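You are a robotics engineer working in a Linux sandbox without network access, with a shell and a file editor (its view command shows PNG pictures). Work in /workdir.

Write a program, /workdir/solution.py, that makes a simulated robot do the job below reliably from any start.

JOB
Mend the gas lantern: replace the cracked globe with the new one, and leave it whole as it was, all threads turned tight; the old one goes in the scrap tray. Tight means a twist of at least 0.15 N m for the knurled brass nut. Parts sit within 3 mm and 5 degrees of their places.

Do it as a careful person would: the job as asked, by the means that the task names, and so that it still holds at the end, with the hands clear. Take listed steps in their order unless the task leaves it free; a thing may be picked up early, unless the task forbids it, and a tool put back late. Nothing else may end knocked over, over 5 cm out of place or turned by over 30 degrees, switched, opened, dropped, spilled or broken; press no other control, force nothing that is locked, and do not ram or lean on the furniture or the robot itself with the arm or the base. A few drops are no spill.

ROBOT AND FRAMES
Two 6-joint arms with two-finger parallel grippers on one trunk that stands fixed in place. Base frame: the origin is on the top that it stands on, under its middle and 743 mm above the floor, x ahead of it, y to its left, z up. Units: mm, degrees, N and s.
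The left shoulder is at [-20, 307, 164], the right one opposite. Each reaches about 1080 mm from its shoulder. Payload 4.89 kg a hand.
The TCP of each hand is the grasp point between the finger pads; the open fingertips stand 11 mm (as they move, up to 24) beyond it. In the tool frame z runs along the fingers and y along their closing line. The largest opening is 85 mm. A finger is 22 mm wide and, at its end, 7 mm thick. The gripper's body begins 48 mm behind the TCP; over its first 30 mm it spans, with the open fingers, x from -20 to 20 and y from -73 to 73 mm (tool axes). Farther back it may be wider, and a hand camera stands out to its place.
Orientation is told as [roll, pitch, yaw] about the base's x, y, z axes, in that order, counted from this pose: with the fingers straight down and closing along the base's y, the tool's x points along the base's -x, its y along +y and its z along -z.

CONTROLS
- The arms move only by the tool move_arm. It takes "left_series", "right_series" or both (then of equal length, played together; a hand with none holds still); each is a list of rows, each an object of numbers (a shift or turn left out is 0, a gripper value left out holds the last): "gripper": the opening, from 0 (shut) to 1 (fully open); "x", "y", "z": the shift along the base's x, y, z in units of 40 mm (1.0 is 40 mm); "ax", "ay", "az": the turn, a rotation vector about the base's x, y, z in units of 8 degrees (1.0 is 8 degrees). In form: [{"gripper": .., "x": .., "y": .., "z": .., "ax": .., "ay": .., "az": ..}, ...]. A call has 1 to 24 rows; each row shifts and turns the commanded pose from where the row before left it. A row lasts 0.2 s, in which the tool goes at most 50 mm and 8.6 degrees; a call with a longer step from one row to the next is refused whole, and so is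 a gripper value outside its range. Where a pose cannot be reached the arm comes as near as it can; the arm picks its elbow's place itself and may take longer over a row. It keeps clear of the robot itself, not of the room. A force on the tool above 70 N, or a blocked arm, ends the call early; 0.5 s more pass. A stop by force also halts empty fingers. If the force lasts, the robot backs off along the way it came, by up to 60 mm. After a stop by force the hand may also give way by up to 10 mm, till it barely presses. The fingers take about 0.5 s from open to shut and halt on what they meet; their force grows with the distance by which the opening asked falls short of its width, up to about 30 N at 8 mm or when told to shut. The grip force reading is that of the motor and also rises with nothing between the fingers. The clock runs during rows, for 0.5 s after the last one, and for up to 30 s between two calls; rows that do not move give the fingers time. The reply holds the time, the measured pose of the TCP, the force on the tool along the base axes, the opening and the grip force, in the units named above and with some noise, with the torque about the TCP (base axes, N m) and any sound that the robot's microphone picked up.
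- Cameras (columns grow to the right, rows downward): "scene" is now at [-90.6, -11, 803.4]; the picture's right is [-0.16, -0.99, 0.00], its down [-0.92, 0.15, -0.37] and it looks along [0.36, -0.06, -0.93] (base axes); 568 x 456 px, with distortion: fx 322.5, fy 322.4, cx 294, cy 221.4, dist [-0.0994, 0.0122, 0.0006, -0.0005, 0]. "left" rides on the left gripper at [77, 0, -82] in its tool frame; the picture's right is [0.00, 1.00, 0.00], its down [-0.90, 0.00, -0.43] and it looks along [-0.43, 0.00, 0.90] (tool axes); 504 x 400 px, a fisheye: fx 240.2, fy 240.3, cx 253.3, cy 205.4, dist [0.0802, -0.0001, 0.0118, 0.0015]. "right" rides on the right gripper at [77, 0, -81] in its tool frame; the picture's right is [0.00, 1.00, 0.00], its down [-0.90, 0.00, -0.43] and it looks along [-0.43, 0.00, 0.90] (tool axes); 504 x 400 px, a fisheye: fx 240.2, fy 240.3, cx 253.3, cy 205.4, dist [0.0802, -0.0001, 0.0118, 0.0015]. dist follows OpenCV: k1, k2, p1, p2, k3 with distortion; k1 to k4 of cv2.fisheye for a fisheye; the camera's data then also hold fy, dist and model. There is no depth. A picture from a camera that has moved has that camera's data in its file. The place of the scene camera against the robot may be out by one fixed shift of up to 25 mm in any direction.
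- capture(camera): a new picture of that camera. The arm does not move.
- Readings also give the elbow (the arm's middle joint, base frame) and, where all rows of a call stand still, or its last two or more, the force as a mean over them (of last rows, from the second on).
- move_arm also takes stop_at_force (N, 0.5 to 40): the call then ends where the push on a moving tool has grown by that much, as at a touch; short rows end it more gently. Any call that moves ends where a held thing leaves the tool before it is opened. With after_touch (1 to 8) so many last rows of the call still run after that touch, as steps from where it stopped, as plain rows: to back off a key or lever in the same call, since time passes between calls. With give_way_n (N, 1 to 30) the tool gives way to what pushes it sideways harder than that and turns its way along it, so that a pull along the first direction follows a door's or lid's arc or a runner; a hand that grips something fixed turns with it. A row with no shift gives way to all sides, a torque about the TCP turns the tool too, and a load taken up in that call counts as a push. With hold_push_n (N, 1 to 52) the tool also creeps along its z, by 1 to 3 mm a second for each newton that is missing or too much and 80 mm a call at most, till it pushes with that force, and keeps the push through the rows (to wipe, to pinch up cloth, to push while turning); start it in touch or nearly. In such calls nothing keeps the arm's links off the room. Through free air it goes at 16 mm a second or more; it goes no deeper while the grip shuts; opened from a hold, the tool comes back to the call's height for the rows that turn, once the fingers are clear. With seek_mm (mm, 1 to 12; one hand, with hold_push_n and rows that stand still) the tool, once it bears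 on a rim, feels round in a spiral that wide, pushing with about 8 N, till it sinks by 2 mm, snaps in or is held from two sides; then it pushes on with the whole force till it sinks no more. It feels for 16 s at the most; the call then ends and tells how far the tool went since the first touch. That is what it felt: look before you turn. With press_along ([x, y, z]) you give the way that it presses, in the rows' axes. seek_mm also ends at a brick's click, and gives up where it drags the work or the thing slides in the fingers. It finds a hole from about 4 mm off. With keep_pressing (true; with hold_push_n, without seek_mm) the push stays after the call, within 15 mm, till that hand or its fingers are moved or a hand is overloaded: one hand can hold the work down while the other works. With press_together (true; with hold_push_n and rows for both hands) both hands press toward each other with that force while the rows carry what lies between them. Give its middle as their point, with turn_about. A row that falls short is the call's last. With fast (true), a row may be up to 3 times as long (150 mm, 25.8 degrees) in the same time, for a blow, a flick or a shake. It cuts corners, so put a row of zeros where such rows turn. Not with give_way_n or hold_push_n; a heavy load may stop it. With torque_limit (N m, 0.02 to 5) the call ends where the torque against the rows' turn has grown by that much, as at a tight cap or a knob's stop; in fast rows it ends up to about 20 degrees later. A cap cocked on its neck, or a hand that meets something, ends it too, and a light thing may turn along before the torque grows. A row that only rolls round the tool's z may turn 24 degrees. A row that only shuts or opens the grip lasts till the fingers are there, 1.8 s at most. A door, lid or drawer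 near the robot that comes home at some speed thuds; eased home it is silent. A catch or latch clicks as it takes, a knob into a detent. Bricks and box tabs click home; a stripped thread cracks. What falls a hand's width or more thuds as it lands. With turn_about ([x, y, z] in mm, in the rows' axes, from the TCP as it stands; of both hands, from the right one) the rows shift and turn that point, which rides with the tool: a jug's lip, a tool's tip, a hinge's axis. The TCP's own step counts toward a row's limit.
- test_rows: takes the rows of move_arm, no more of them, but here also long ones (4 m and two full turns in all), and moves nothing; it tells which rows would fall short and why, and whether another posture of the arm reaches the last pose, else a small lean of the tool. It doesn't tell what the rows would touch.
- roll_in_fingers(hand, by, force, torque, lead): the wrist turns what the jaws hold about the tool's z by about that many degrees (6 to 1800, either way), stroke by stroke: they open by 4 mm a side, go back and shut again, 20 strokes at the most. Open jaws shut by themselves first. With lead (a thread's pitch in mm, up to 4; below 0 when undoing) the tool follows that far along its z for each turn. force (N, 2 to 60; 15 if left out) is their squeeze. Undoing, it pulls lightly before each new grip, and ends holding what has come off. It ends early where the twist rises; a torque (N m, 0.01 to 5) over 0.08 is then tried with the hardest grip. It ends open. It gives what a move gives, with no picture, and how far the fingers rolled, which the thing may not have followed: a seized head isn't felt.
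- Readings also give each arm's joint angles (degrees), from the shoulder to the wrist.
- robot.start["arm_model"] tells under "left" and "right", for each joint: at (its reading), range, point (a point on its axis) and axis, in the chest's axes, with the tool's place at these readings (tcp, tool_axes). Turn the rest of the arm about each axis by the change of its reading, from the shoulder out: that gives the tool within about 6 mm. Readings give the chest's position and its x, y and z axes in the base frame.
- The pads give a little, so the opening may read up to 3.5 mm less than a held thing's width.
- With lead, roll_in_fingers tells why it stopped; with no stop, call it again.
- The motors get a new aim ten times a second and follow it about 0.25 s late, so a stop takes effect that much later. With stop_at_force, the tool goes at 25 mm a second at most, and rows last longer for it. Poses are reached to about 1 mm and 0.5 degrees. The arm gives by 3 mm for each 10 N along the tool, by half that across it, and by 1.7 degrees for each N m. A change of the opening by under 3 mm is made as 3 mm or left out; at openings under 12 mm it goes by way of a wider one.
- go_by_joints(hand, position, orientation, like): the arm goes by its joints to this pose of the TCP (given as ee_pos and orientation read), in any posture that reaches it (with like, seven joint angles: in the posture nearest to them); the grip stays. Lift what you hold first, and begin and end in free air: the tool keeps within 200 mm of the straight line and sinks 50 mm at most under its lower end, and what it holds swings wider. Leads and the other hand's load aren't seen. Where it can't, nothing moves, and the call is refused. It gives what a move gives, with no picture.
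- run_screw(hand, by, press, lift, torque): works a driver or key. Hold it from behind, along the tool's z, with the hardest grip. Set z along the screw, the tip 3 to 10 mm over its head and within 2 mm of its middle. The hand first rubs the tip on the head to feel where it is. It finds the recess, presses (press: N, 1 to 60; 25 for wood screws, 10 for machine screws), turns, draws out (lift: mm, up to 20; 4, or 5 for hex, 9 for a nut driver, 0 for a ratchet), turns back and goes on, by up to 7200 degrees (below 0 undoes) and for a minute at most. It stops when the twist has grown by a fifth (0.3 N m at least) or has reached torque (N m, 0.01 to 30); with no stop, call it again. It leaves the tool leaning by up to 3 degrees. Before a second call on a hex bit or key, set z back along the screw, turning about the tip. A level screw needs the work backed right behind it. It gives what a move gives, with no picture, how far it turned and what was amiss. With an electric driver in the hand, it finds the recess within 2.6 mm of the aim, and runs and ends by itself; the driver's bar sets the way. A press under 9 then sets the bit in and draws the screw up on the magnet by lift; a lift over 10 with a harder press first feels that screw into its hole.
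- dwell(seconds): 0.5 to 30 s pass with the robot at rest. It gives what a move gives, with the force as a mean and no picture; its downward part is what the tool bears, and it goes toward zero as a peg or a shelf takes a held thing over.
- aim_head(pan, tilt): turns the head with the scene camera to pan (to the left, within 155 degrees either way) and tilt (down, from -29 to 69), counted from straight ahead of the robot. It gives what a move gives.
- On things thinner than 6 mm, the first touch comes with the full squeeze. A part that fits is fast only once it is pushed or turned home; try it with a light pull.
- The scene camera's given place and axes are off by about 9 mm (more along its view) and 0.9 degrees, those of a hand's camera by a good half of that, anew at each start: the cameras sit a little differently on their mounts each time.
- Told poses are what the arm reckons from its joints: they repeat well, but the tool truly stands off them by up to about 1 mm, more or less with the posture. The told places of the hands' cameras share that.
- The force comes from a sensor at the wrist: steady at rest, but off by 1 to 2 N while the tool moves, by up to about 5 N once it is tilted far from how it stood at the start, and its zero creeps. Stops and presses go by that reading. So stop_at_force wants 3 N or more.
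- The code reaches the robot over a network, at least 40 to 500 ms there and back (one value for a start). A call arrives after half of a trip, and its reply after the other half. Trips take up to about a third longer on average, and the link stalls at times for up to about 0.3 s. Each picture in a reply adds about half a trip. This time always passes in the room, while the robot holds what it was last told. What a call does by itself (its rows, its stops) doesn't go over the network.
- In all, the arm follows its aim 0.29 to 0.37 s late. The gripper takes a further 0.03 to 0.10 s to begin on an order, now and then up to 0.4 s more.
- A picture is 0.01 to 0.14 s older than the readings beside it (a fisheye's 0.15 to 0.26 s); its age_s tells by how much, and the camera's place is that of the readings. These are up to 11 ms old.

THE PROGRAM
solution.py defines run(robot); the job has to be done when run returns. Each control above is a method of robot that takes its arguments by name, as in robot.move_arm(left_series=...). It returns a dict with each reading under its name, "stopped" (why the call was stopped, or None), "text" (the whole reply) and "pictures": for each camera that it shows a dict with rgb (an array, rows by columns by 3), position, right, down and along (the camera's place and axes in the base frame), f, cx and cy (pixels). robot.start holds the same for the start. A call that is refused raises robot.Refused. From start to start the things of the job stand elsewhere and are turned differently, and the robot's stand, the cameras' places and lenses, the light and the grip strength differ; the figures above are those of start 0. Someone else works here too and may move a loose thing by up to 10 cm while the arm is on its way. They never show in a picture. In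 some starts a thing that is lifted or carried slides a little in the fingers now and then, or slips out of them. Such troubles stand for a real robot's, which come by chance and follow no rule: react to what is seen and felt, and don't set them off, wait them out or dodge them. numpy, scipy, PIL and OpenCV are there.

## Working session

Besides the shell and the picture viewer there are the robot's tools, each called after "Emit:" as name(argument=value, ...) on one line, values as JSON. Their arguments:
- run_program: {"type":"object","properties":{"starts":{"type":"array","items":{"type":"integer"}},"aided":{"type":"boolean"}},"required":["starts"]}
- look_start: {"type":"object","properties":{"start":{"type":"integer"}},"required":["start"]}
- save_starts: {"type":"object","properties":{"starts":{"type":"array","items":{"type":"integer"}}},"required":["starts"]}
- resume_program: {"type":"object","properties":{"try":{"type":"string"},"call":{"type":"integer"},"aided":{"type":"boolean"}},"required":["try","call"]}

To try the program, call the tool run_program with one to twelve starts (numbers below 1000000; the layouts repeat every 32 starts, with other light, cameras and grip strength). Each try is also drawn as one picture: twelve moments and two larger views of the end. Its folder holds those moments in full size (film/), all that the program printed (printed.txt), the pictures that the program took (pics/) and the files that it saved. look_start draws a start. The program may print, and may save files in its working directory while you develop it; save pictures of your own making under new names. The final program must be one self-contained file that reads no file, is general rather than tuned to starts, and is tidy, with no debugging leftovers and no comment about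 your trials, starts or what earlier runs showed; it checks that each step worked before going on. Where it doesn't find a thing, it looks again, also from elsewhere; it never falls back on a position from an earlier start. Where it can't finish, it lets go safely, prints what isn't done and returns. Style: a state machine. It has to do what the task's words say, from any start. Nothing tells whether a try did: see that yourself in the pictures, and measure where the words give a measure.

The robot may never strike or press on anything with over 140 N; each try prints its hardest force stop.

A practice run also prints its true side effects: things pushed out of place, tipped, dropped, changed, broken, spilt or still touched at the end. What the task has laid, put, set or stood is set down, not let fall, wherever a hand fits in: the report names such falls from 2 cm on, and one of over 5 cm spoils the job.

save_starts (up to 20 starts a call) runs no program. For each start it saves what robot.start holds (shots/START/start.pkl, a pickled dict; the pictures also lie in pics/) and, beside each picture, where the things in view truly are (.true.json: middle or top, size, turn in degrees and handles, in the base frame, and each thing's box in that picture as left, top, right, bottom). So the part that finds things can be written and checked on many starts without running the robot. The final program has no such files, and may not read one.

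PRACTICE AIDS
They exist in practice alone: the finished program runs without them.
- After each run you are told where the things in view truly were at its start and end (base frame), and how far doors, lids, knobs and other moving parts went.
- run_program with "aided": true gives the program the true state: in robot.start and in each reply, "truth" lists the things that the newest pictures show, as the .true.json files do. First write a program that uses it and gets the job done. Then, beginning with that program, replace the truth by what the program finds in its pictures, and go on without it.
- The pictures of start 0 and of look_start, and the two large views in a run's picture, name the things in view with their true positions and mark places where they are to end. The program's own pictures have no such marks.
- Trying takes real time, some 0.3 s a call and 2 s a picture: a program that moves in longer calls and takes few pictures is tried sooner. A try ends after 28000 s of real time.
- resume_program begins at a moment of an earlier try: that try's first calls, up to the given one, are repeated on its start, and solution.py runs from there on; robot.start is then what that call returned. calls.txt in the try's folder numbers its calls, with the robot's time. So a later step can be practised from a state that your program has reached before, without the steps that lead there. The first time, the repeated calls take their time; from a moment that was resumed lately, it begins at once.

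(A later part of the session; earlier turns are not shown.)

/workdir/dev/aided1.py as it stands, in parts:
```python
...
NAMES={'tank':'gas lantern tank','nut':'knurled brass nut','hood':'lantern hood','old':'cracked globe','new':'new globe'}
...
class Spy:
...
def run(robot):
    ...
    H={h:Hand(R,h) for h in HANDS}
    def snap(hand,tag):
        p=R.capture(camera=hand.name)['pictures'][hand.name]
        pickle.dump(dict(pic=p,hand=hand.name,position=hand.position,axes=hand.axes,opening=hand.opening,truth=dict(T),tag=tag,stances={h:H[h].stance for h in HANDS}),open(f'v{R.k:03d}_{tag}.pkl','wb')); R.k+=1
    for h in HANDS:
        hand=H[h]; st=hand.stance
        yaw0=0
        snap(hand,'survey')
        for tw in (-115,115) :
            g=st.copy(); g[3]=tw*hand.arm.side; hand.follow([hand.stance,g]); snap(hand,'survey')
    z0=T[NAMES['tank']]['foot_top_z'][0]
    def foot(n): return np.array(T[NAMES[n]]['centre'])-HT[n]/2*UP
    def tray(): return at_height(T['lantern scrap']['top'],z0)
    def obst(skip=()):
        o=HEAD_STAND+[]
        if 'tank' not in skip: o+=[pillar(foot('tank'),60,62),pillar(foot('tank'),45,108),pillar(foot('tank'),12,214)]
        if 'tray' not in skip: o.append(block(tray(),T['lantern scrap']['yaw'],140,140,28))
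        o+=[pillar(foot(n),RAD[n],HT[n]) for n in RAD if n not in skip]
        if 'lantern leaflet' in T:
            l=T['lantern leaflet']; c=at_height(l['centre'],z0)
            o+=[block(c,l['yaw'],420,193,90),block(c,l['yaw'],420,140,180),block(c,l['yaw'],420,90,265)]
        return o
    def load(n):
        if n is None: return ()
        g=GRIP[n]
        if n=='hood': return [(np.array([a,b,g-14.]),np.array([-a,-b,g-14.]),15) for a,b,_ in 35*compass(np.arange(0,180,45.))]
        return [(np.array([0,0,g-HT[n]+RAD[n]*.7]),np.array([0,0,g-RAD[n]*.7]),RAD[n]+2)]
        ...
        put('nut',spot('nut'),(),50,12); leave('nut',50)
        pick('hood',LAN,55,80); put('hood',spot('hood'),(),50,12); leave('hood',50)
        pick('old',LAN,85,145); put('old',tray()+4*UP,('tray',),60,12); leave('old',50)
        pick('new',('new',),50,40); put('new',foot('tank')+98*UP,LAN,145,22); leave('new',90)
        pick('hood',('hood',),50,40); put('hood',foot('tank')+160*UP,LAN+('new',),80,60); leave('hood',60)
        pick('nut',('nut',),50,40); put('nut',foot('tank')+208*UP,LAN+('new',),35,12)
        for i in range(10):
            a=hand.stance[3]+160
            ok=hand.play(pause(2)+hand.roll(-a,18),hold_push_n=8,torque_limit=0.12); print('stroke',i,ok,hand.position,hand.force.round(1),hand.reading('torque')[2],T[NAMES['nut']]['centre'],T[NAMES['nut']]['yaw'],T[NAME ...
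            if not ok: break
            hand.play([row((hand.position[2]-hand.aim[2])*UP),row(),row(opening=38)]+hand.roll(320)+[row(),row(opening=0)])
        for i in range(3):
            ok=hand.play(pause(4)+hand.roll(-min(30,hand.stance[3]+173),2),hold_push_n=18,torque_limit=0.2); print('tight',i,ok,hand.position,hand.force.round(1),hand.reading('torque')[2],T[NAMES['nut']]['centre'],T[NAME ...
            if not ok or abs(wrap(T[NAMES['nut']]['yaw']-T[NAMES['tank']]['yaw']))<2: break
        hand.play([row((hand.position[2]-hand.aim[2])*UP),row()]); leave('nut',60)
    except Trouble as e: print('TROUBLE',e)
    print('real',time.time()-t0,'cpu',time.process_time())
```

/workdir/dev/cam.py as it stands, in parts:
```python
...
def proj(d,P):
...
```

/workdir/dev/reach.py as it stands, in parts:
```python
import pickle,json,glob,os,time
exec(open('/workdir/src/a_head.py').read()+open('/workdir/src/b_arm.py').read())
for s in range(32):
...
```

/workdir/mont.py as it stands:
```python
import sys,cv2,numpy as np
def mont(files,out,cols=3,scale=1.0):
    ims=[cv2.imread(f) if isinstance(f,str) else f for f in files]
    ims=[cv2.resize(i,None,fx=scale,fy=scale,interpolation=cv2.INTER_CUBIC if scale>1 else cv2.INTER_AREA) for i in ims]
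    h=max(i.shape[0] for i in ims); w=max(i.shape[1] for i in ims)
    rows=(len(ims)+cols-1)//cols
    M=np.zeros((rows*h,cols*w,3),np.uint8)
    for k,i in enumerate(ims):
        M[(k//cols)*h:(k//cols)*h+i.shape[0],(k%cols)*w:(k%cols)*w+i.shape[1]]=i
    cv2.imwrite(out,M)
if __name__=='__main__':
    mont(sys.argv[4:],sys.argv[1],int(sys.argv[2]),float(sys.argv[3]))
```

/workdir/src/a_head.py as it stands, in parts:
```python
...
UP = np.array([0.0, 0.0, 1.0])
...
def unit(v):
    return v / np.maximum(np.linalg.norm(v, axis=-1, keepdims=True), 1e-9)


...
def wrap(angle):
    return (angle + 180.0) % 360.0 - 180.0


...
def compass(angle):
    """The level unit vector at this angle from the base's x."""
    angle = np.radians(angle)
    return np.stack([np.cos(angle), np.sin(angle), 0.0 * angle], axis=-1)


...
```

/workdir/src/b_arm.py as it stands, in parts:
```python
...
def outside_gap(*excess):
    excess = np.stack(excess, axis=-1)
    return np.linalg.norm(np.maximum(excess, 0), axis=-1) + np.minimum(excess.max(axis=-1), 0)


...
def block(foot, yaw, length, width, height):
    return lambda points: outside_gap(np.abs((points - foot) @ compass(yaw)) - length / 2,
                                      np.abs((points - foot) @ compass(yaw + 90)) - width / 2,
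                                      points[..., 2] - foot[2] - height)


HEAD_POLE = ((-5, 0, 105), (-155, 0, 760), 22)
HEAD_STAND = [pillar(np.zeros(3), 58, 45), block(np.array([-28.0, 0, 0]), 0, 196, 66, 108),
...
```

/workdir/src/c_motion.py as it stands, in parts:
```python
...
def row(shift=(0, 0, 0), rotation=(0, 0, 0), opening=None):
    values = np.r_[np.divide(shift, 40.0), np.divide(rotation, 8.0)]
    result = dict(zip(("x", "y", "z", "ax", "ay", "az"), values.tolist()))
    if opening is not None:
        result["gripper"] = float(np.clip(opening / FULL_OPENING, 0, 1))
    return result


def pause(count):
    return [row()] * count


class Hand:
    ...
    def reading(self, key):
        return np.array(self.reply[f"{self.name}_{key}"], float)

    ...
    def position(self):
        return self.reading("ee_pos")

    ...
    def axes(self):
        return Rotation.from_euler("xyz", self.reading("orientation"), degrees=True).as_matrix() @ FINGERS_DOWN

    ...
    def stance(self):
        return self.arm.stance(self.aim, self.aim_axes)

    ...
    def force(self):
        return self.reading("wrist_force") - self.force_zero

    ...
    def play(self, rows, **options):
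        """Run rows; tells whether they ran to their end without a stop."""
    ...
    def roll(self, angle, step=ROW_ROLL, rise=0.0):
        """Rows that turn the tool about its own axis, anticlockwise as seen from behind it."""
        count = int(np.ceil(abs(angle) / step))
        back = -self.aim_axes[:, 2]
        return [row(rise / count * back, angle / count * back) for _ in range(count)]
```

Emit:
run_program(starts=[1,4], aided=true)

```text
start 1: the program ran to its end; ended at 24 s after 20 calls; force stops 0; side effects: none; picture: runs/009_start1/film.png
truly, at the start (base frame, mm): gas lantern tank middle [151.0, -11.0, 106.0], turned 156.0 degrees; new globe middle [267.0, -309.0, 40.0], turned 149.0 degrees; lantern hood middle [151.0, -11.0, 180.0], turned 156.0 degrees; knurled brass nut middle [151.0, -11.0, 210.0], turned 156.0 degrees; cracked globe middle [151.0, -11.0, 132.0], turned 156.0 degrees; lantern scrap top [174.0, 209.0, 3.0], turned 92.0 degrees
truly, at the end (base frame, mm): gas lantern tank middle [151.0, -11.0, 106.0], turned 156.0 degrees; new globe middle [267.0, -309.0, 40.0], turned 149.0 degrees; lantern hood middle [151.0, -11.0, 180.0], turned 156.0 degrees; knurled brass nut middle [151.0, -11.0, 210.0], turned 156.0 degrees; cracked globe middle [151.0, -11.0, 132.0], turned 156.0 degrees; lantern scrap top [174.0, 209.0, 3.0], turned 92.0 degrees; scrap tray middle [174.0, 209.0, 13.0], turned 92.0 degrees; lantern leaflet middle [-213.0, -164.0, 132.0], turned 103.0 degrees; spare globe board middle [259.0, -350.0, 2.0], turned 92.0 degrees
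{'left': np.float64(56.39049576320423), 'right': np.float64(56.48667841971037)}
TROUBLE no route [151. -11. 274.] [-36.82913172 -36.82913172]
real 26.703885078430176 cpu 0.746370242

start 4: the program ran to its end; ended at 380 s after 180 calls; force stops 0; side effects: none; picture: runs/009_start4/film.png
truly, at the start (base frame, mm): gas lantern tank middle [149.0, -59.0, 103.0], turned 139.0 degrees; new globe middle [231.0, -328.0, 35.0], turned -102.0 degrees; lantern hood middle [149.0, -59.0, 177.0], turned 139.0 degrees; knurled brass nut middle [149.0, -59.0, 207.0], turned 139.0 degrees; cracked globe middle [149.0, -59.0, 129.0], turned 139.0 degrees; lantern scrap top [241.0, 265.0, 0.0], turned 123.0 degrees; spare globe board middle [299.0, -315.0, -1.0], turned 73.0 degrees
truly, at the end (base frame, mm): gas lantern tank middle [149.0, -59.0, 103.0], turned 148.0 degrees; lantern hood middle [148.0, -59.0, 177.0], turned 132.0 degrees; knurled brass nut middle [149.0, -59.0, 207.0], turned -112.0 degrees; cracked globe middle [241.0, 265.0, 35.0], turned -163.0 degrees; lantern scrap top [241.0, 265.0, 0.0], turned 123.0 degrees; lantern leaflet middle [-172.0, 26.0, 128.0], turned 98.0 degrees; spare globe board middle [299.0, -314.0, -1.0], turned 73.0 degrees; scrap tray middle [241.0, 265.0, 10.0], turned 123.0 degrees
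{'left': np.float64(56.15318021235379), 'right': np.float64(34.52398283725287)}
off after 7 113.1
put nut True left [ 0.  -0.3 -0.2] 0
park [ 65. 320. 680. 115.   0.   0.] 53.81457522559887 53.04475096326634
put hood True left [ 0.1 -0.4  0.1] 0
put old True left [-0.2  0.  -0.8] 0
put new True left [ 0.1 -1.1  3.6] 7
 pushed [-0.1 -0.9  3.3] [-0.7 -3.   7.4] 7
put hood True left [ 0.  -0.3  3.2] 0
 pushed [ 0.  -0.2 -0.7] [0.  1.4 8.7] 0
put nut True left [-0.2  0.  -0.6] 0
stroke 0 True [148.3 -58.9 231.7] [-0.8  1.7  8.3] 0.03 [148.0, -59.0, 213.0] -166.0 139.0
stroke 1 True [148.6 -58.8 230.6] [-1.9  1.9  6.7] 0.03 [149.0, -59.0, 212.0] -125.0 139.0
stroke 2 True [148.6 -58.7 228.9] [-0.8  1.6  7.2] 0.03 [149.0, -59.0, 211.0] -85.0 139.0
stroke 3 True [148.5 -59.1 227.2] [-0.1  1.4  7.3] 0.02 [149.0, -59.0, 210.0] -45.0 139.0
stroke 4 True [148.5 -58.9 226.4] [-0.7  1.5  7.4] 0.01 [149.0, -59.0, 209.0] -5.0 139.0
stroke 5 True [148.6 -58.7 225.2] [-1.2  1.5  7.6] 0.02 [149.0, -59.0, 208.0] 35.0 139.0
stroke 6 True [148.4 -58.6 224. ] [-1.2  2.1  7.5] 0.03 [149.0, -59.0, 207.0] 75.0 139.0
stroke 7 False [148.5 -58.3 222.4] [-0.1  0.2 -0.4] -0.08 [149.0, -58.0, 207.0] -114.0 146.0
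tight 0 False [148.6 -58.9 221.7] [ 0.3  0.  -0.4] -0.19 [149.0, -59.0, 207.0] -112.0 148.0
real 520.8900554180145 cpu 2.947856527
```

```bash
cd /workdir; cat > dev/pv.py <<'E'
import sys,glob,pickle,cv2,numpy as np
sys.path.insert(0,'/workdir')
from mont import mont
# pv.py RUN cols scale crop(x0,y0,x1,y1|-) patterns...
run=sys.argv[1]; ims=[]
for pat in sys.argv[5:]:
    for f in sorted(glob.glob(f'/workdir/runs/{run}/v*{pat}*.pkl')):
        im=pickle.load(open(f,'rb'))['pic']['rgb'][:,:,::-1].copy()
        if sys.argv[4]!='-':
            x0,y0,x1,y1=map(int,sys.argv[4].split(',')); im=im[y0:y1,x0:x1].copy()
        im=cv2.resize(im,None,fx=float(sys.argv[3]),fy=float(sys.argv[3]),interpolation=cv2.INTER_CUBIC if float(sys.argv[3])>1 else cv2.INTER_AREA)
        cv2.putText(im,f.split('/')[-2].split('start')[1]+' '+f.split('/')[-1][1:-4],(3,14),0,0.5,(0,255,0),1); ims.append(im)
mont(ims,'/workdir/tmp/m1.png',int(sys.argv[2]),1)
E
python3 dev/pv.py 009_start4 4 1.6 130,100,390,380 _new near_hood; grep -n -E 'newglobe' runs/009_start4/calls.log | cut -c1-260 | head -30; tail -9 runs/009_start4/calls.log | cut -c1-480; sed -n 30,37p runs/009_start4/calls.log | cut -c1-220
```

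```text
1:0 start 0.0 [419.9, -371.8, 410.6] [-0.1, 0.0, 0.1] [-0.2, -0.3, -0.1] [0.04, -0.03, 0.01] 85.3 [('lantank', [149, -59, 103], 139.0, 0), ('newglobe', [231, -328, 35], -102.0, 9), ('lanhood', [149, -59, 177], 139.0, 0), ('branut', [149, -59, 207], 139.0, 0), 
109:108 move_arm left_series 212.8 [230.8, -328.3, 73.5] [0.2, 0.1, -141.9] [-0.1, -0.2, 0.7] [0.04, -0.02, -0.01] 59.0 [('newglobe', [232, -330, 35], -101.0, 9), ('globoard', [299, -314, -1], 73.0, 0)] []
111:110 move_arm left_series 215.6 [230.9, -327.9, 113.4] [0.2, 0.1, -141.9] [-0.1, 0.0, -0.8] [-0.01, -0.02, -0.01] 59.0 [('newglobe', [233, -330, 75], -101.0, 9)] []
113:112 move_arm left_series 220.7 [148.8, -59.0, 311.4] [0.1, 0.2, -138.5] [0.1, -0.2, 0.1] [0.03, 0.02, -0.02] 58.0 [('newglobe', [150, -59, 271], -96.0, 8)] []
114:113 capture camera=left None [('newglobe', [151, -59, 271], -96.0, 8)] ['taken']
115:114 move_arm left_series 223.3 [147.1, -59.3, 190.8] [0.1, 0.0, -138.5] [0.0, -0.3, -0.4] [0.03, 0.0, 0.0] 58.0 [('newglobe', [148, -59, 150], -96.0, 7)] []
116:115 move_arm left_series 224.6 [146.9, -59.3, 191.5] [0.1, 0.0, -138.5] [-0.1, -0.3, -0.2] [0.03, -0.01, 0.0] 58.0 [('newglobe', [148, -59, 151], -96.0, 7)] []
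118:117 move_arm left_series stop_at_force=4.0 227.4 [146.9, -60.1, 173.0] [0.1, -0.1, -138.5] [-0.7, -1.4, 0.9] [0.03, 0.03, 0.0] 58.0 [('newglobe', [148, -60, 132], -96.0, 7)] ["stopped in row 7 (left hand): the force on the tool changed by as much as was as
120:119 move_arm left_series 231.9 [146.6, -59.8, 172.7] [0.4, -0.4, -138.5] [-0.2, -0.7, 1.1] [0.1, -0.04, 0.01] 83.2 [('newglobe', [150, -59, 129], -93.0, 0)] []
139:138 move_arm left_series stop_at_force=4.0 262.2 [148.7, -59.5, 205.3] [-0.2, 0.1, -138.5] [0.2, 0.1, 0.0] [-0.03, 0.03, -0.02] 37.4 [('newglobe', [150, -59, 129], -92.0, 0), ('lanhood', [149, -60, 180], 124.0, 0)] ["stopped in row 17 (left hand): the forc
161:160 move_arm left_series stop_at_force=4.0 295.4 [148.4, -58.7, 232.0] [-0.2, -0.1, -123.3] [0.0, -0.1, 1.8] [0.01, 0.02, 0.0] 28.1 [('lantank', [148, -59, 103], 139.0, 0), ('newglobe', [149, -59, 129], -92.0, 0), ('lanhood', [148, -59, 177], 124.0, 0), ('
164:163 move_arm left_series hold_push_n=8 torque_limit=0.12 309.1 [148.6, -58.8, 230.6] [0.2, -0.1, 136.8] [-1.9, 1.6, 7.4] [0.02, 0.07, 0.03] 27.7 [('lantank', [149, -59, 103], 139.0, 0), ('newglobe', [149, -59, 129], -93.0, 0), ('branut', [149, -59, 212], -
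165:164 move_arm left_series 314.8 [148.3, -59.0, 229.6] [0.1, -0.2, 96.8] [-0.6, -1.0, 1.2] [0.13, -0.04, -0.01] 27.7 [('newglobe', [149, -59, 129], -92.0, 0)] []
166:165 move_arm left_series hold_push_n=8 torque_limit=0.12 320.6 [148.6, -58.7, 228.9] [0.2, 0.0, 136.6] [-0.8, 1.3, 7.9] [0.05, 0.03, 0.03] 27.7 [('newglobe', [149, -59, 129], -93.0, 0), ('branut', [149, -59, 211], -85.0, 0)] []
176:175 move_arm left_series hold_push_n=8 torque_limit=0.12 372.5 [148.5, -58.3, 222.4] [0.1, 0.1, -91.1] [-0.1, -0.1, 0.3] [0.06, -0.08, -0.08] 28.1 [('lantank', [149, -58, 103], 146.0, 0), ('newglobe', [149, -58, 129], -85.0, 0), ('lanhood', [148, -59, 177]
177:176 move_arm left_series hold_push_n=18 torque_limit=0.2 374.6 [148.6, -58.9, 221.7] [0.1, -0.3, -91.1] [0.3, -0.3, 0.3] [0.01, -0.19, -0.19] 28.1 [('lantank', [149, -59, 103], 148.0, 0), ('newglobe', [149, -59, 129], -84.0, 0), ('lanhood', [148, -59, 177]
172 move_arm left_series 358.1 [148.4, -58.6, 225.0] [0.1, -0.2, 96.4] [-1.2, 0.8, 1.3] [0.01, -0.03, 0.02] 27.7 [('lantank', [148, -58, 103], 139.0, 0), ('branut', [148, -59, 208], 35.0, 0)] []
173 move_arm left_series hold_push_n=8 torque_limit=0.12 363.1 [148.4, -58.6, 224.0] [0.1, -0.2, 137.0] [-1.2, 1.8, 8.2] [0.0, 0.01, 0.03] 27.7 [('lantank', [148, -59, 103], 139.0, 0), ('branut', [149, -59, 207], 75.0, 0)] []
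174 move_arm left_series 368.8 [148.3, -58.4, 223.5] [0.0, 0.0, 96.5] [-1.4, -0.3, 0.8] [0.02, -0.02, 0.01] 28.1 [('lantank', [148, -58, 103], 139.0, 0), ('branut', [148, -58, 207], 75.0, 0)] []
175 move_arm left_series hold_push_n=8 torque_limit=0.12 372.5 [148.5, -58.3, 222.4] [0.1, 0.1, -91.1] [-0.1, -0.1, 0.3] [0.06, -0.08, -0.08] 28.1 [('lantank', [149, -58, 103], 146.0, 0), ('newglobe', [149, -58, 129], -85.0, 0), ('lanhood', [148, -59, 177], 131.0, 0), ('branut', [149, -58, 207], -114.0, 0)] ['stopped in row 15 (left hand): the torque grew by the amount asked; the commanded pose is now the measured one']
176 move_arm left_series hold_push_n=18 torque_limit=0.2 374.6 [148.6, -58.9, 221.7] [0.1, -0.3, -91.1] [0.3, -0.3, 0.3] [0.01, -0.19, -0.19] 28.1 [('lantank', [149, -59, 103], 148.0, 0), ('newglobe', [149, -59, 129], -84.0, 0), ('lanhood', [148, -59, 177], 132.0, 0), ('branut', [149, -59, 207], -112.0, 0)] ['stopped in row 6 (left hand): the torque grew by the amount asked; the commanded pose is now the measured one']
177 move_arm left_series 376.0 [148.6, -58.9, 221.7] [0.1, -0.3, -90.9] [0.2, -0.4, 0.1] [-0.05, -0.03, -0.12] 28.1 [] []
178 move_arm left_series 377.4 [148.6, -58.9, 221.7] [0.1, -0.3, -90.4] [-0.3, 0.0, 0.4] [0.01, -0.05, 0.01] 52.9 [] []
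179 move_arm left_series 379.1 [148.4, -58.3, 281.8] [0.1, -0.4, -90.4] [-0.2, 0.0, 0.3] [0.0, -0.04, 0.0] 52.9 [] []
180 capture camera=left None [] ['taken']
29 move_arm left_series hold_push_n=15 42.8 [148.9, -59.0, 226.1] [0.1, 0.1, -158.5] [-1.0, 3.2, 14.8] [0.14, 0.08, -0.01] 27.7 [('branut', [149, -59, 207], -161.0, 0)] []
30 move_arm left_series 46.2 [148.6, -59.0, 226.8] [0.1, 0.1, 91.5] [0.5, 0.5, 3.9] [0.09, 0.04, -0.02] 27.7 [('branut', [149, -59, 208], 89.0, 0)] []
31 move_arm left_series 51.5 [148.9, -59.4, 225.2] [-0.1, -0.1, 141.5] [0.1, 0.0, 1.3] [0.0, 0.05, 0.0] 28.1 [] []
32 move_arm left_series 56.1 [148.6, -59.4, 226.1] [-0.2, 0.0, 91.3] [-0.4, -0.4, -2.4] [0.0, -0.05, 0.01] 28.1 [('branut', [149, -59, 209], 39.0, 0)] []
33 move_arm left_series 57.4 [148.6, -59.4, 226.1] [-0.2, 0.0, 91.2] [-0.4, 0.2, 0.9] [0.03, -0.05, 0.0] 28.1 [] []
34 move_arm left_series 62.6 [148.7, -59.0, 226.1] [0.1, 0.0, 141.6] [-0.8, -0.1, 0.9] [0.08, -0.05, -0.01] 27.4 [] []
35 move_arm left_series 67.2 [148.6, -59.2, 226.9] [0.1, 0.0, 91.4] [0.0, 0.1, -2.3] [-0.05, -0.03, 0.02] 27.4 [('branut', [149, -59, 209], -11.0, 0)] []
36 move_arm left_series 68.4 [148.6, -59.2, 226.9] [0.1, 0.0, 91.4] [-0.1, 0.3, 0.5] [0.0, -0.01, 0.02] 27.4 [] []
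```

View /workdir/tmp/m1.png

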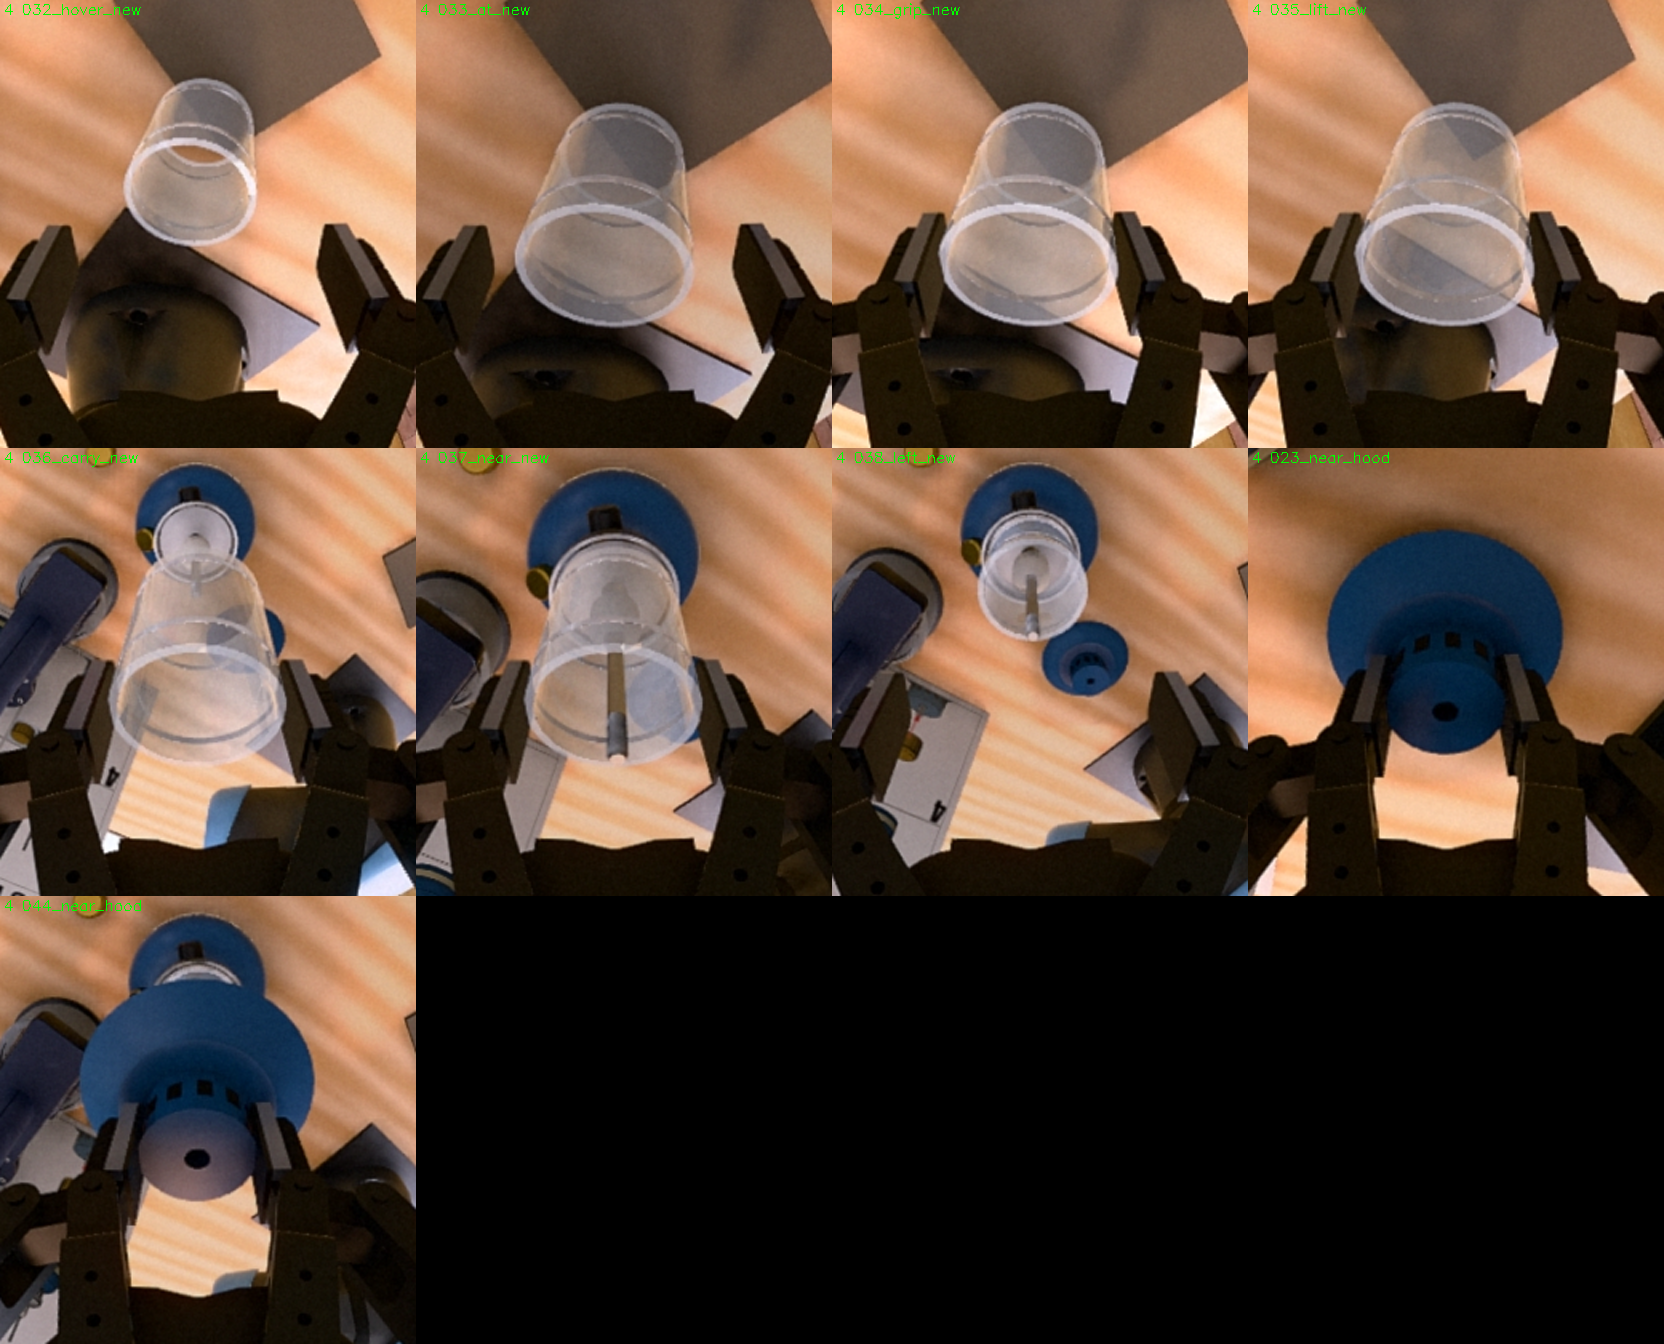

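```bash
cd /workdir; python3 - <<'E'
import sys; sys.path.insert(0,'/workdir/dev'); sys.path.insert(0,'/workdir')
from cam import *; from mont import mont
def ov(f,c,yaw,z0,S=3):
    d=load(f); a=np.radians(yaw); ex=np.array([np.cos(a),np.sin(a),0]); ey=np.array([-np.sin(a),np.cos(a),0]); c=np.array([c[0],c[1],z0])
    im=cv2.resize(d['rgb'][:,:,::-1],None,fx=S,fy=S,interpolation=cv2.INTER_CUBIC)
    P=lambda x,y,z:(proj(d,c+x*ex+y*ey+[0,0,z])+.5)*S-.5
    pts=[]
    for A,B in [((-210,-96,0),(210,-96,0)),((-210,45,265),(210,45,265)),((-210,96,0),(210,96,0))]+[((s,y,0),(s,45,265)) for s in(-210,210) for y in (-96,96)]:
        for t in np.linspace(0,1,12):
            p=P(*(np.array(A)*t+np.array(B)*(1-t))); pts.append(p); cv2.circle(im,tuple(int(v) for v in p),1,(0,0,255),-1)
    m=np.mean(pts,0).astype(int); return im[max(0,m[1]-240):m[1]+240,max(0,m[0]-290):m[0]+290]
mont([ov('/workdir/shots/11/pics/000_scene.png',(453,-9),-82,-2),ov('/workdir/shots/20/pics/000_scene.png',(173,-260),130,-3),ov('/workdir/shots/6/pics/000_scene.png',(461,103),-65,-3,6)],'/workdir/tmp/m1.png',3,1)
E
```

```text
(no output)
```

View /workdir/tmp/m1.png

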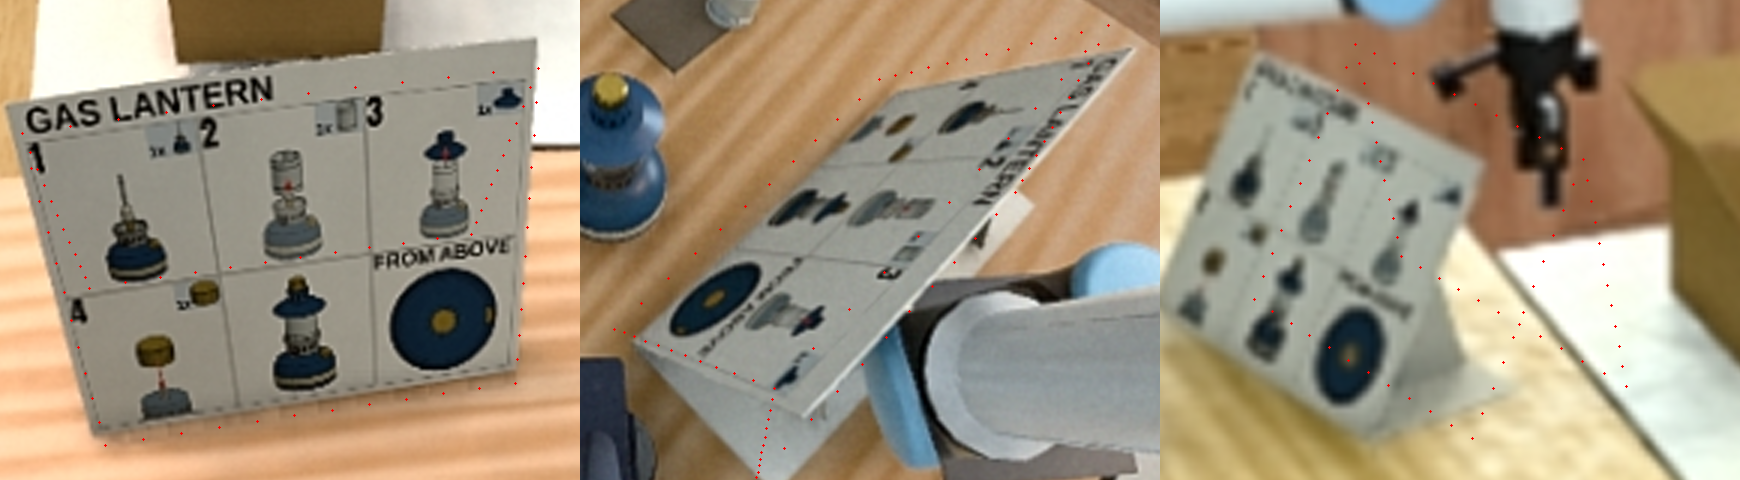

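```bash
cd /workdir; python3 - <<'E'
s=open('src/b_arm.py').read()
s=s.replace('''HEAD_POLE =''','''def tent(foot, yaw, length, depth, ridge):
    """A ridge roof on a rectangle; ridge is its (y, z) in the rectangle's axes."""
    front, back = unit(np.array([[-ridge[1], ridge[0] + depth / 2], [ridge[1], depth / 2 - ridge[0]]]))

    def gap(points):
        x = (points - foot) @ compass(yaw)
        yz = np.stack([(points - foot) @ compass(yaw + 90), (points - foot)[..., 2]], axis=-1) - ridge
        return outside_gap(np.abs(x) - length / 2, np.max([yz @ front, yz @ back, yz[..., 1]], axis=0))
    return gap


HEAD_POLE =''')
open('src/b_arm.py','w').write(s)
s=open('dev/aided1.py').read()
s=s.replace("o+=[block(c,l['yaw'],420,193,90),block(c,l['yaw'],420,140,180),block(c,l['yaw'],420,90,265)]","o+=[tent(c,l['yaw'],420,193,(27,265))]")
s=s.replace("for tw in (-115,115) :","for tw in (115,-170) :")
s=s.replace("row(opening=38)]+hand.roll(320)+","row(opening=38)]+hand.roll(320,rise=foot('nut')[2]+28-hand.position[2])+")
a=s.index("        for i in range(3):\n            ok=hand.play(pause(4)"); b=s.index("        hand.play([row((hand.position[2]-hand.aim[2])*UP),row()]); leave")
s=s[:a]+'''        if hand.stance[3]<-120: hand.play([row(opening=38)]+hand.roll(90)+[row(),row(opening=0)])
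        hand.play([row(-4.2*UP)])
        n=0
        for i in range(10):
            hand.play(hand.roll(-4)); tq=hand.reading('torque')[2]; print('tight',hand.force[2].round(1),tq,wrap(T[NAMES['nut']]['yaw']-T[NAMES['tank']]['yaw']),T[NAMES['tank']]['yaw'],end='; ')
            n+=tq>0.25
            if n==2: break
'''+s[b:]
s=s.replace("print('stroke',i,ok","ok or print('stroke',i,ok")
open('dev/aided1.py','w').write(s)
E
cat src/a_head.py src/b_arm.py src/c_motion.py dev/aided1.py > solution.py
```

```text
(no output)
```

Emit:
run_program(starts=[3,6,7,11,20,27], aided=true)

```text
start 3: the program ran to its end; ended at 278 s after 161 calls; force stops 0; side effects: none; picture: runs/010_start3/film.png
truly, at the start (base frame, mm): gas lantern tank middle [213.0, -37.0, 102.0], turned 86.0 degrees; new globe middle [223.0, -259.0, 36.0], turned -98.0 degrees; lantern hood middle [213.0, -37.0, 176.0], turned 86.0 degrees; knurled brass nut middle [213.0, -37.0, 206.0], turned 86.0 degrees; cracked globe middle [213.0, -37.0, 128.0], turned 86.0 degrees; lantern scrap top [115.0, 178.0, -1.0], turned 72.0 degrees
truly, at the end (base frame, mm): gas lantern tank middle [213.0, -37.0, 102.0], turned 88.0 degrees; new globe middle [214.0, -37.0, 128.0], turned -88.0 degrees; lantern hood middle [213.0, -37.0, 176.0], turned 103.0 degrees; knurled brass nut middle [67.0, -79.0, 4.0], turned 15.0 degrees; cracked globe middle [115.0, 178.0, 34.0], turned 98.0 degrees; lantern scrap top [115.0, 178.0, -1.0], turned 72.0 degrees; spare globe board middle [218.0, -282.0, -2.0], turned 122.0 degrees; scrap tray middle [115.0, 178.0, 9.0], turned 72.0 degrees; lantern leaflet middle [-248.0, 68.0, 128.0], turned 83.0 degrees
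{'left': np.float64(61.74627215563325), 'right': np.float64(53.282598133682114)}
off after 8 119.5
park [  65.  320.  680. -170.    0.    0.] 80.87683932888953 60.1154325471
put nut True left [ 0.2 -0.8  2.2] 0
park [ 122.  200.  680. -170.    0.    0.] 55.03666592582525 80.87683932888953
put hood True left [0.6 0.  0.7] 0
put old True left [ 0.  -0.1  0.1] 0
put new True left [ 0.6 -0.6 -0.1] 0
put hood True left [ 0.5 -0.6 -0.1] 0
TROUBLE lost nut
real 411.5488953590393 cpu 3.413676167

start 6: the program ran to its end; ended at 364 s after 182 calls; force stops 0; side effects: none; picture: runs/010_start6/film.png
truly, at the start (base frame, mm): gas lantern tank middle [178.0, -46.0, 104.0], turned -73.0 degrees; new globe middle [66.0, 197.0, 38.0], turned -141.0 degrees; lantern hood middle [178.0, -46.0, 178.0], turned -73.0 degrees; knurled brass nut middle [178.0, -46.0, 208.0], turned -73.0 degrees; cracked globe middle [178.0, -46.0, 130.0], turned -73.0 degrees; lantern scrap top [30.0, -265.0, 1.0], turned -92.0 degrees; lantern leaflet middle [461.0, 103.0, 129.0], turned -65.0 degrees; keep carton short first flap middle [828.0, 35.0, 210.0], turned to 120.0 degrees (shut 0.0, open 190.0)
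truly, at the end (base frame, mm): gas lantern tank middle [179.0, -48.0, 104.0], turned -86.0 degrees; new globe middle [179.0, -48.0, 130.0], turned -169.0 degrees; lantern hood middle [179.0, -48.0, 177.0], turned -122.0 degrees; knurled brass nut middle [179.0, -48.0, 207.0], turned -134.0 degrees; cracked globe middle [31.0, -265.0, 36.0], turned -180.0 degrees; lantern scrap top [30.0, -265.0, 1.0], turned -92.0 degrees; lantern leaflet middle [461.0, 103.0, 129.0], turned -65.0 degrees; scrap tray middle [30.0, -265.0, 11.0], turned -92.0 degrees; spare globe board middle [22.0, 193.0, 0.0], turned -97.0 degrees
truly, parts that move: keep carton short first flap turns from 0 (shut) to 190 (open) degrees: 120 at the start, 120 to 120 on the way, 120 at the end
{'left': np.float64(50.7783571976841), 'right': np.float64(-19.70528228032711)}
off after 7 111.6
park [ -78.  200.  680. -170.    0.    0.] 80.87683932888947 54.8825909428098
put nut True left [-0.8  0.5  0.2] 0
put hood True left [-0.4  0.  -0.4] 0
put old True left [ 0.2 -0.3  5.2] 0
 pushed [ 0.2 -0.4  5.2] [ 0.  -1.8  6.7] 0
put new True left [ 0.2 -0.2 -0.3] 0
put hood True left [ 0.  -0.6 -1.5] 0
put nut True left [ 0.2 -0.1 -0.9] 0
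stroke 7 False [178.7 -46.  224.4] [0.  0.2 0.6] -0.07 [179.0, -47.0, 207.0] -117.0 -69.0
tight 10.8 0.16 -48.0 -72.0; tight 7.5 0.31 -48.0 -75.0; tight 7.6 0.15 -48.0 -79.0; tight 7.9 0.2 -49.0 -82.0; tight 7.4 0.28 -48.0 -86.0; real 583.7893133163452 cpu 3.54431826

start 7: the program ran to its end; ended at 390 s after 180 calls; force stops 0; side effects: none; picture: runs/010_start7/film.png
truly, at the start (base frame, mm): gas lantern tank middle [342.0, -23.0, 103.0], turned 83.0 degrees; new globe middle [203.0, -180.0, 36.0], turned -106.0 degrees; lantern hood middle [342.0, -23.0, 176.0], turned 83.0 degrees; knurled brass nut middle [342.0, -23.0, 206.0], turned 83.0 degrees; cracked globe middle [342.0, -23.0, 128.0], turned 83.0 degrees; lantern scrap top [496.0, 166.0, -1.0], turned 77.0 degrees; scrap tray middle [496.0, 166.0, 9.0], turned 77.0 degrees; lantern leaflet middle [234.0, 297.0, 128.0], turned 52.0 degrees
truly, at the end (base frame, mm): gas lantern tank middle [343.0, -23.0, 103.0], turned 82.0 degrees; new globe middle [343.0, -23.0, 128.0], turned -107.0 degrees; lantern hood middle [343.0, -23.0, 176.0], turned 129.0 degrees; knurled brass nut middle [343.0, -23.0, 206.0], turned 110.0 degrees; cracked globe middle [497.0, 166.0, 34.0], turned 85.0 degrees; lantern scrap top [496.0, 166.0, -1.0], turned 77.0 degrees; spare globe board middle [243.0, -189.0, -2.0], turned 36.0 degrees; scrap tray middle [496.0, 166.0, 9.0], turned 77.0 degrees; lantern leaflet middle [234.0, 297.0, 128.0], turned 52.0 degrees
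{'left': np.float64(33.40741516190161), 'right': np.float64(80.8768393288895)}
off after 8 128.9
put nut True left [-0.1 -0.1  3.2] 0
 pushed [-0.1 -0.1  3.1] [-1.3 -1.3  8.8] 0
put hood True left [0.4 0.2 0.1] 0
park [-45. 320. 560. 170.   0.   0.] 56.27335836073374 80.87683932888947
put old True left [0.1 0.4 0.8] 0
put new True left [0.2 0.3 6.5] 0
 pushed [0.1 0.2 6.4] [-2.1 -1.6  8.4] 0
put hood True left [ 0.   0.6 -1.2] 0
put nut True left [-0.2 -0.1 -0.6] 0
stroke 7 False [341.6 -23.7 224.5] [2.3 0.4 0.2] 0.06 [342.0, -24.0, 206.0] 113.0 85.0
tight 6.3 0.31 27.0 86.0; tight 6.1 0.32 28.0 82.0; real 650.6826362609863 cpu 3.45228626

start 11: the program ran to its end; ended at 378 s after 187 calls; force stops 0; side effects: none; picture: runs/010_start11/film.png
truly, at the start (base frame, mm): gas lantern tank middle [144.0, 27.0, 105.0], turned -126.0 degrees; new globe middle [37.0, 217.0, 36.0], turned -173.0 degrees; lantern hood middle [144.0, 27.0, 179.0], turned -126.0 degrees; knurled brass nut middle [144.0, 27.0, 209.0], turned -126.0 degrees; cracked globe middle [144.0, 27.0, 131.0], turned -126.0 degrees; lantern scrap top [-2.0, -256.0, 2.0], turned -62.0 degrees; lantern leaflet middle [453.0, -9.0, 131.0], turned -82.0 degrees; keep carton short first flap middle [793.0, -8.0, 212.0], turned to 120.0 degrees (shut 0.0, open 190.0)
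truly, at the end (base frame, mm): gas lantern tank middle [145.0, 27.0, 105.0], turned -115.0 degrees; new globe middle [144.0, 27.0, 131.0], turned -168.0 degrees; lantern hood middle [145.0, 27.0, 179.0], turned -115.0 degrees; knurled brass nut middle [145.0, 27.0, 209.0], turned 127.0 degrees; cracked globe middle [-2.0, -256.0, 37.0], turned -160.0 degrees; lantern scrap top [-2.0, -256.0, 2.0], turned -62.0 degrees; lantern leaflet middle [453.0, -9.0, 131.0], turned -82.0 degrees; spare globe board middle [-3.0, 284.0, 1.0], turned -107.0 degrees; scrap tray middle [-2.0, -256.0, 12.0], turned -62.0 degrees
truly, parts that move: keep carton short first flap turns from 0 (shut) to 190 (open) degrees: 120 at the start, 120 to 120 on the way, 120 at the end
{'left': np.float64(40.0019683411239), 'right': np.float64(10.071702914566558)}
off after 8 124.5
put nut True left [-0.1 -0.4  1.2] 0
put hood True left [ 1.   0.4 -0.3] 0
park [ -78.  200.  680. -170.    0.    0.] 62.037587834281425 61.240188782785424
put old True left [ 0.4 -0.1  0. ] 0
put new True left [ 0.  -0.6  3.6] 8
 pushed [ 0.2 -0.5  3.4] [-1.3  0.5  8.4] 8
put hood True left [-0.3  0.3 -0.6] 0
put nut True left [-0.2  0.   0.2] 0
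stroke 6 False [144.8  27.3 227.1] [-1.1  2.4  0.4] 0.0 [145.0, 27.0, 209.0] 135.0 -108.0
tight 7.1 0.13 -117.0 -108.0; tight 7.4 0.06 -117.0 -108.0; tight 7.7 0.25 -117.0 -108.0; tight 5.1 0.27 -118.0 -111.0; tight 5.6 0.27 -118.0 -115.0; real 598.1736316680908 cpu 4.883978906

start 20: the program ran to its end; ended at 338 s after 179 calls; force stops 0; side effects: none; picture: runs/010_start20/film.png
truly, at the start (base frame, mm): gas lantern tank middle [274.0, -24.0, 104.0], turned 95.0 degrees; new globe middle [505.0, -183.0, 36.0], turned 72.0 degrees; lantern hood middle [274.0, -24.0, 178.0], turned 95.0 degrees; knurled brass nut middle [274.0, -24.0, 208.0], turned 95.0 degrees; cracked globe middle [274.0, -24.0, 130.0], turned 95.0 degrees; lantern scrap top [104.0, 203.0, 1.0], turned 142.0 degrees; lantern leaflet middle [173.0, -260.0, 130.0], turned 130.0 degrees; spare globe board middle [494.0, -112.0, 0.0], turned 129.0 degrees
truly, at the end (base frame, mm): gas lantern tank middle [275.0, -25.0, 104.0], turned 118.0 degrees; new globe middle [276.0, -24.0, 130.0], turned 70.0 degrees; lantern hood middle [275.0, -24.0, 178.0], turned 60.0 degrees; knurled brass nut middle [275.0, -25.0, 208.0], turned 9.0 degrees; cracked globe middle [103.0, 203.0, 36.0], turned 119.0 degrees; lantern scrap top [104.0, 203.0, 1.0], turned 142.0 degrees; lantern leaflet middle [173.0, -260.0, 130.0], turned 130.0 degrees; spare globe board middle [494.0, -112.0, 0.0], turned 129.0 degrees; scrap tray middle [104.0, 203.0, 11.0], turned 142.0 degrees
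{'left': np.float64(49.406496424581775), 'right': np.float64(-0.05830871988948161)}
off after 8 114.3
put nut True left [0.3 0.  1.4] 0
put hood True left [ 0.  -0.3 -0.1] 0
put old True left [-0.3  0.1  0.1] 0
park [  65.  320.  680. -170.    0.    0.] 80.24696963037474 80.87683932888953
put new True left [ 0.7 -0.6  4.3] 9
 pushed [ 0.6 -0.9  4.1] [-2.  -1.2  8.2] 9
put hood True left [ 0.5 -0.1  0.2] 0
put nut True left [ 0.4 -0.2  0.1] 0
stroke 7 False [274.3 -24.  225.9] [ 0.3 -0.4  0.3] -0.15 [274.0, -24.0, 208.0] 15.0 123.0
tight 6.9 0.31 -108.0 121.0; tight 6.8 0.32 -109.0 118.0; real 555.6743757724762 cpu 3.566160577

start 27: the program ran to its end; ended at 336 s after 188 calls; force stops 0; side effects: none; picture: runs/010_start27/film.png
truly, at the start (base frame, mm): gas lantern tank middle [55.0, -137.0, 106.0], turned 92.0 degrees; new globe middle [254.0, -368.0, 40.0], turned 138.0 degrees; lantern hood middle [55.0, -137.0, 180.0], turned 92.0 degrees; knurled brass nut middle [55.0, -137.0, 210.0], turned 92.0 degrees; cracked globe middle [55.0, -137.0, 132.0], turned 92.0 degrees; lantern scrap top [228.0, 126.0, 3.0], turned 81.0 degrees
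truly, at the end (base frame, mm): gas lantern tank middle [56.0, -137.0, 106.0], turned 88.0 degrees; new globe middle [56.0, -137.0, 132.0], turned 124.0 degrees; lantern hood middle [56.0, -138.0, 180.0], turned 73.0 degrees; knurled brass nut middle [56.0, -137.0, 210.0], turned 157.0 degrees; cracked globe middle [229.0, 126.0, 38.0], turned 131.0 degrees; lantern scrap top [228.0, 126.0, 3.0], turned 81.0 degrees; lantern leaflet middle [-234.0, -62.0, 131.0], turned 85.0 degrees; scrap tray middle [228.0, 126.0, 13.0], turned 81.0 degrees; spare globe board middle [247.0, -389.0, 2.0], turned 64.0 degrees
{'left': np.float64(37.957417512655496), 'right': np.float64(27.88903464965186)}
park [-135.  320.  680. -170.    0.    0.] 80.87683932888947 42.88337913666393
off after 7 111.8
put nut True left [ 0.2 -0.3  0.1] 0
put hood True left [-0.4  0.3  0.1] 0
put old True left [ 0.8  0.  -0.1] 0
put new True left [ 0.2  0.5 -0.6] 0
put hood True left [ 0.2 -0.1  0. ] 0
put nut True left [0.5 0.2 2.7] 0
 pushed [ 0.6 -0.3 -0.3] [-0.9  2.2  8.1] 0
stroke 7 False [  55.  -137.7  226.7] [-3.  -0.2  0.7] 0.03 [55.0, -137.0, 210.0] 165.0 96.0
tight 7.4 0.22 69.0 95.0; tight 7.3 0.27 69.0 91.0; tight 7.8 0.29 69.0 88.0; real 540.4119412899017 cpu 3.069789996
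```

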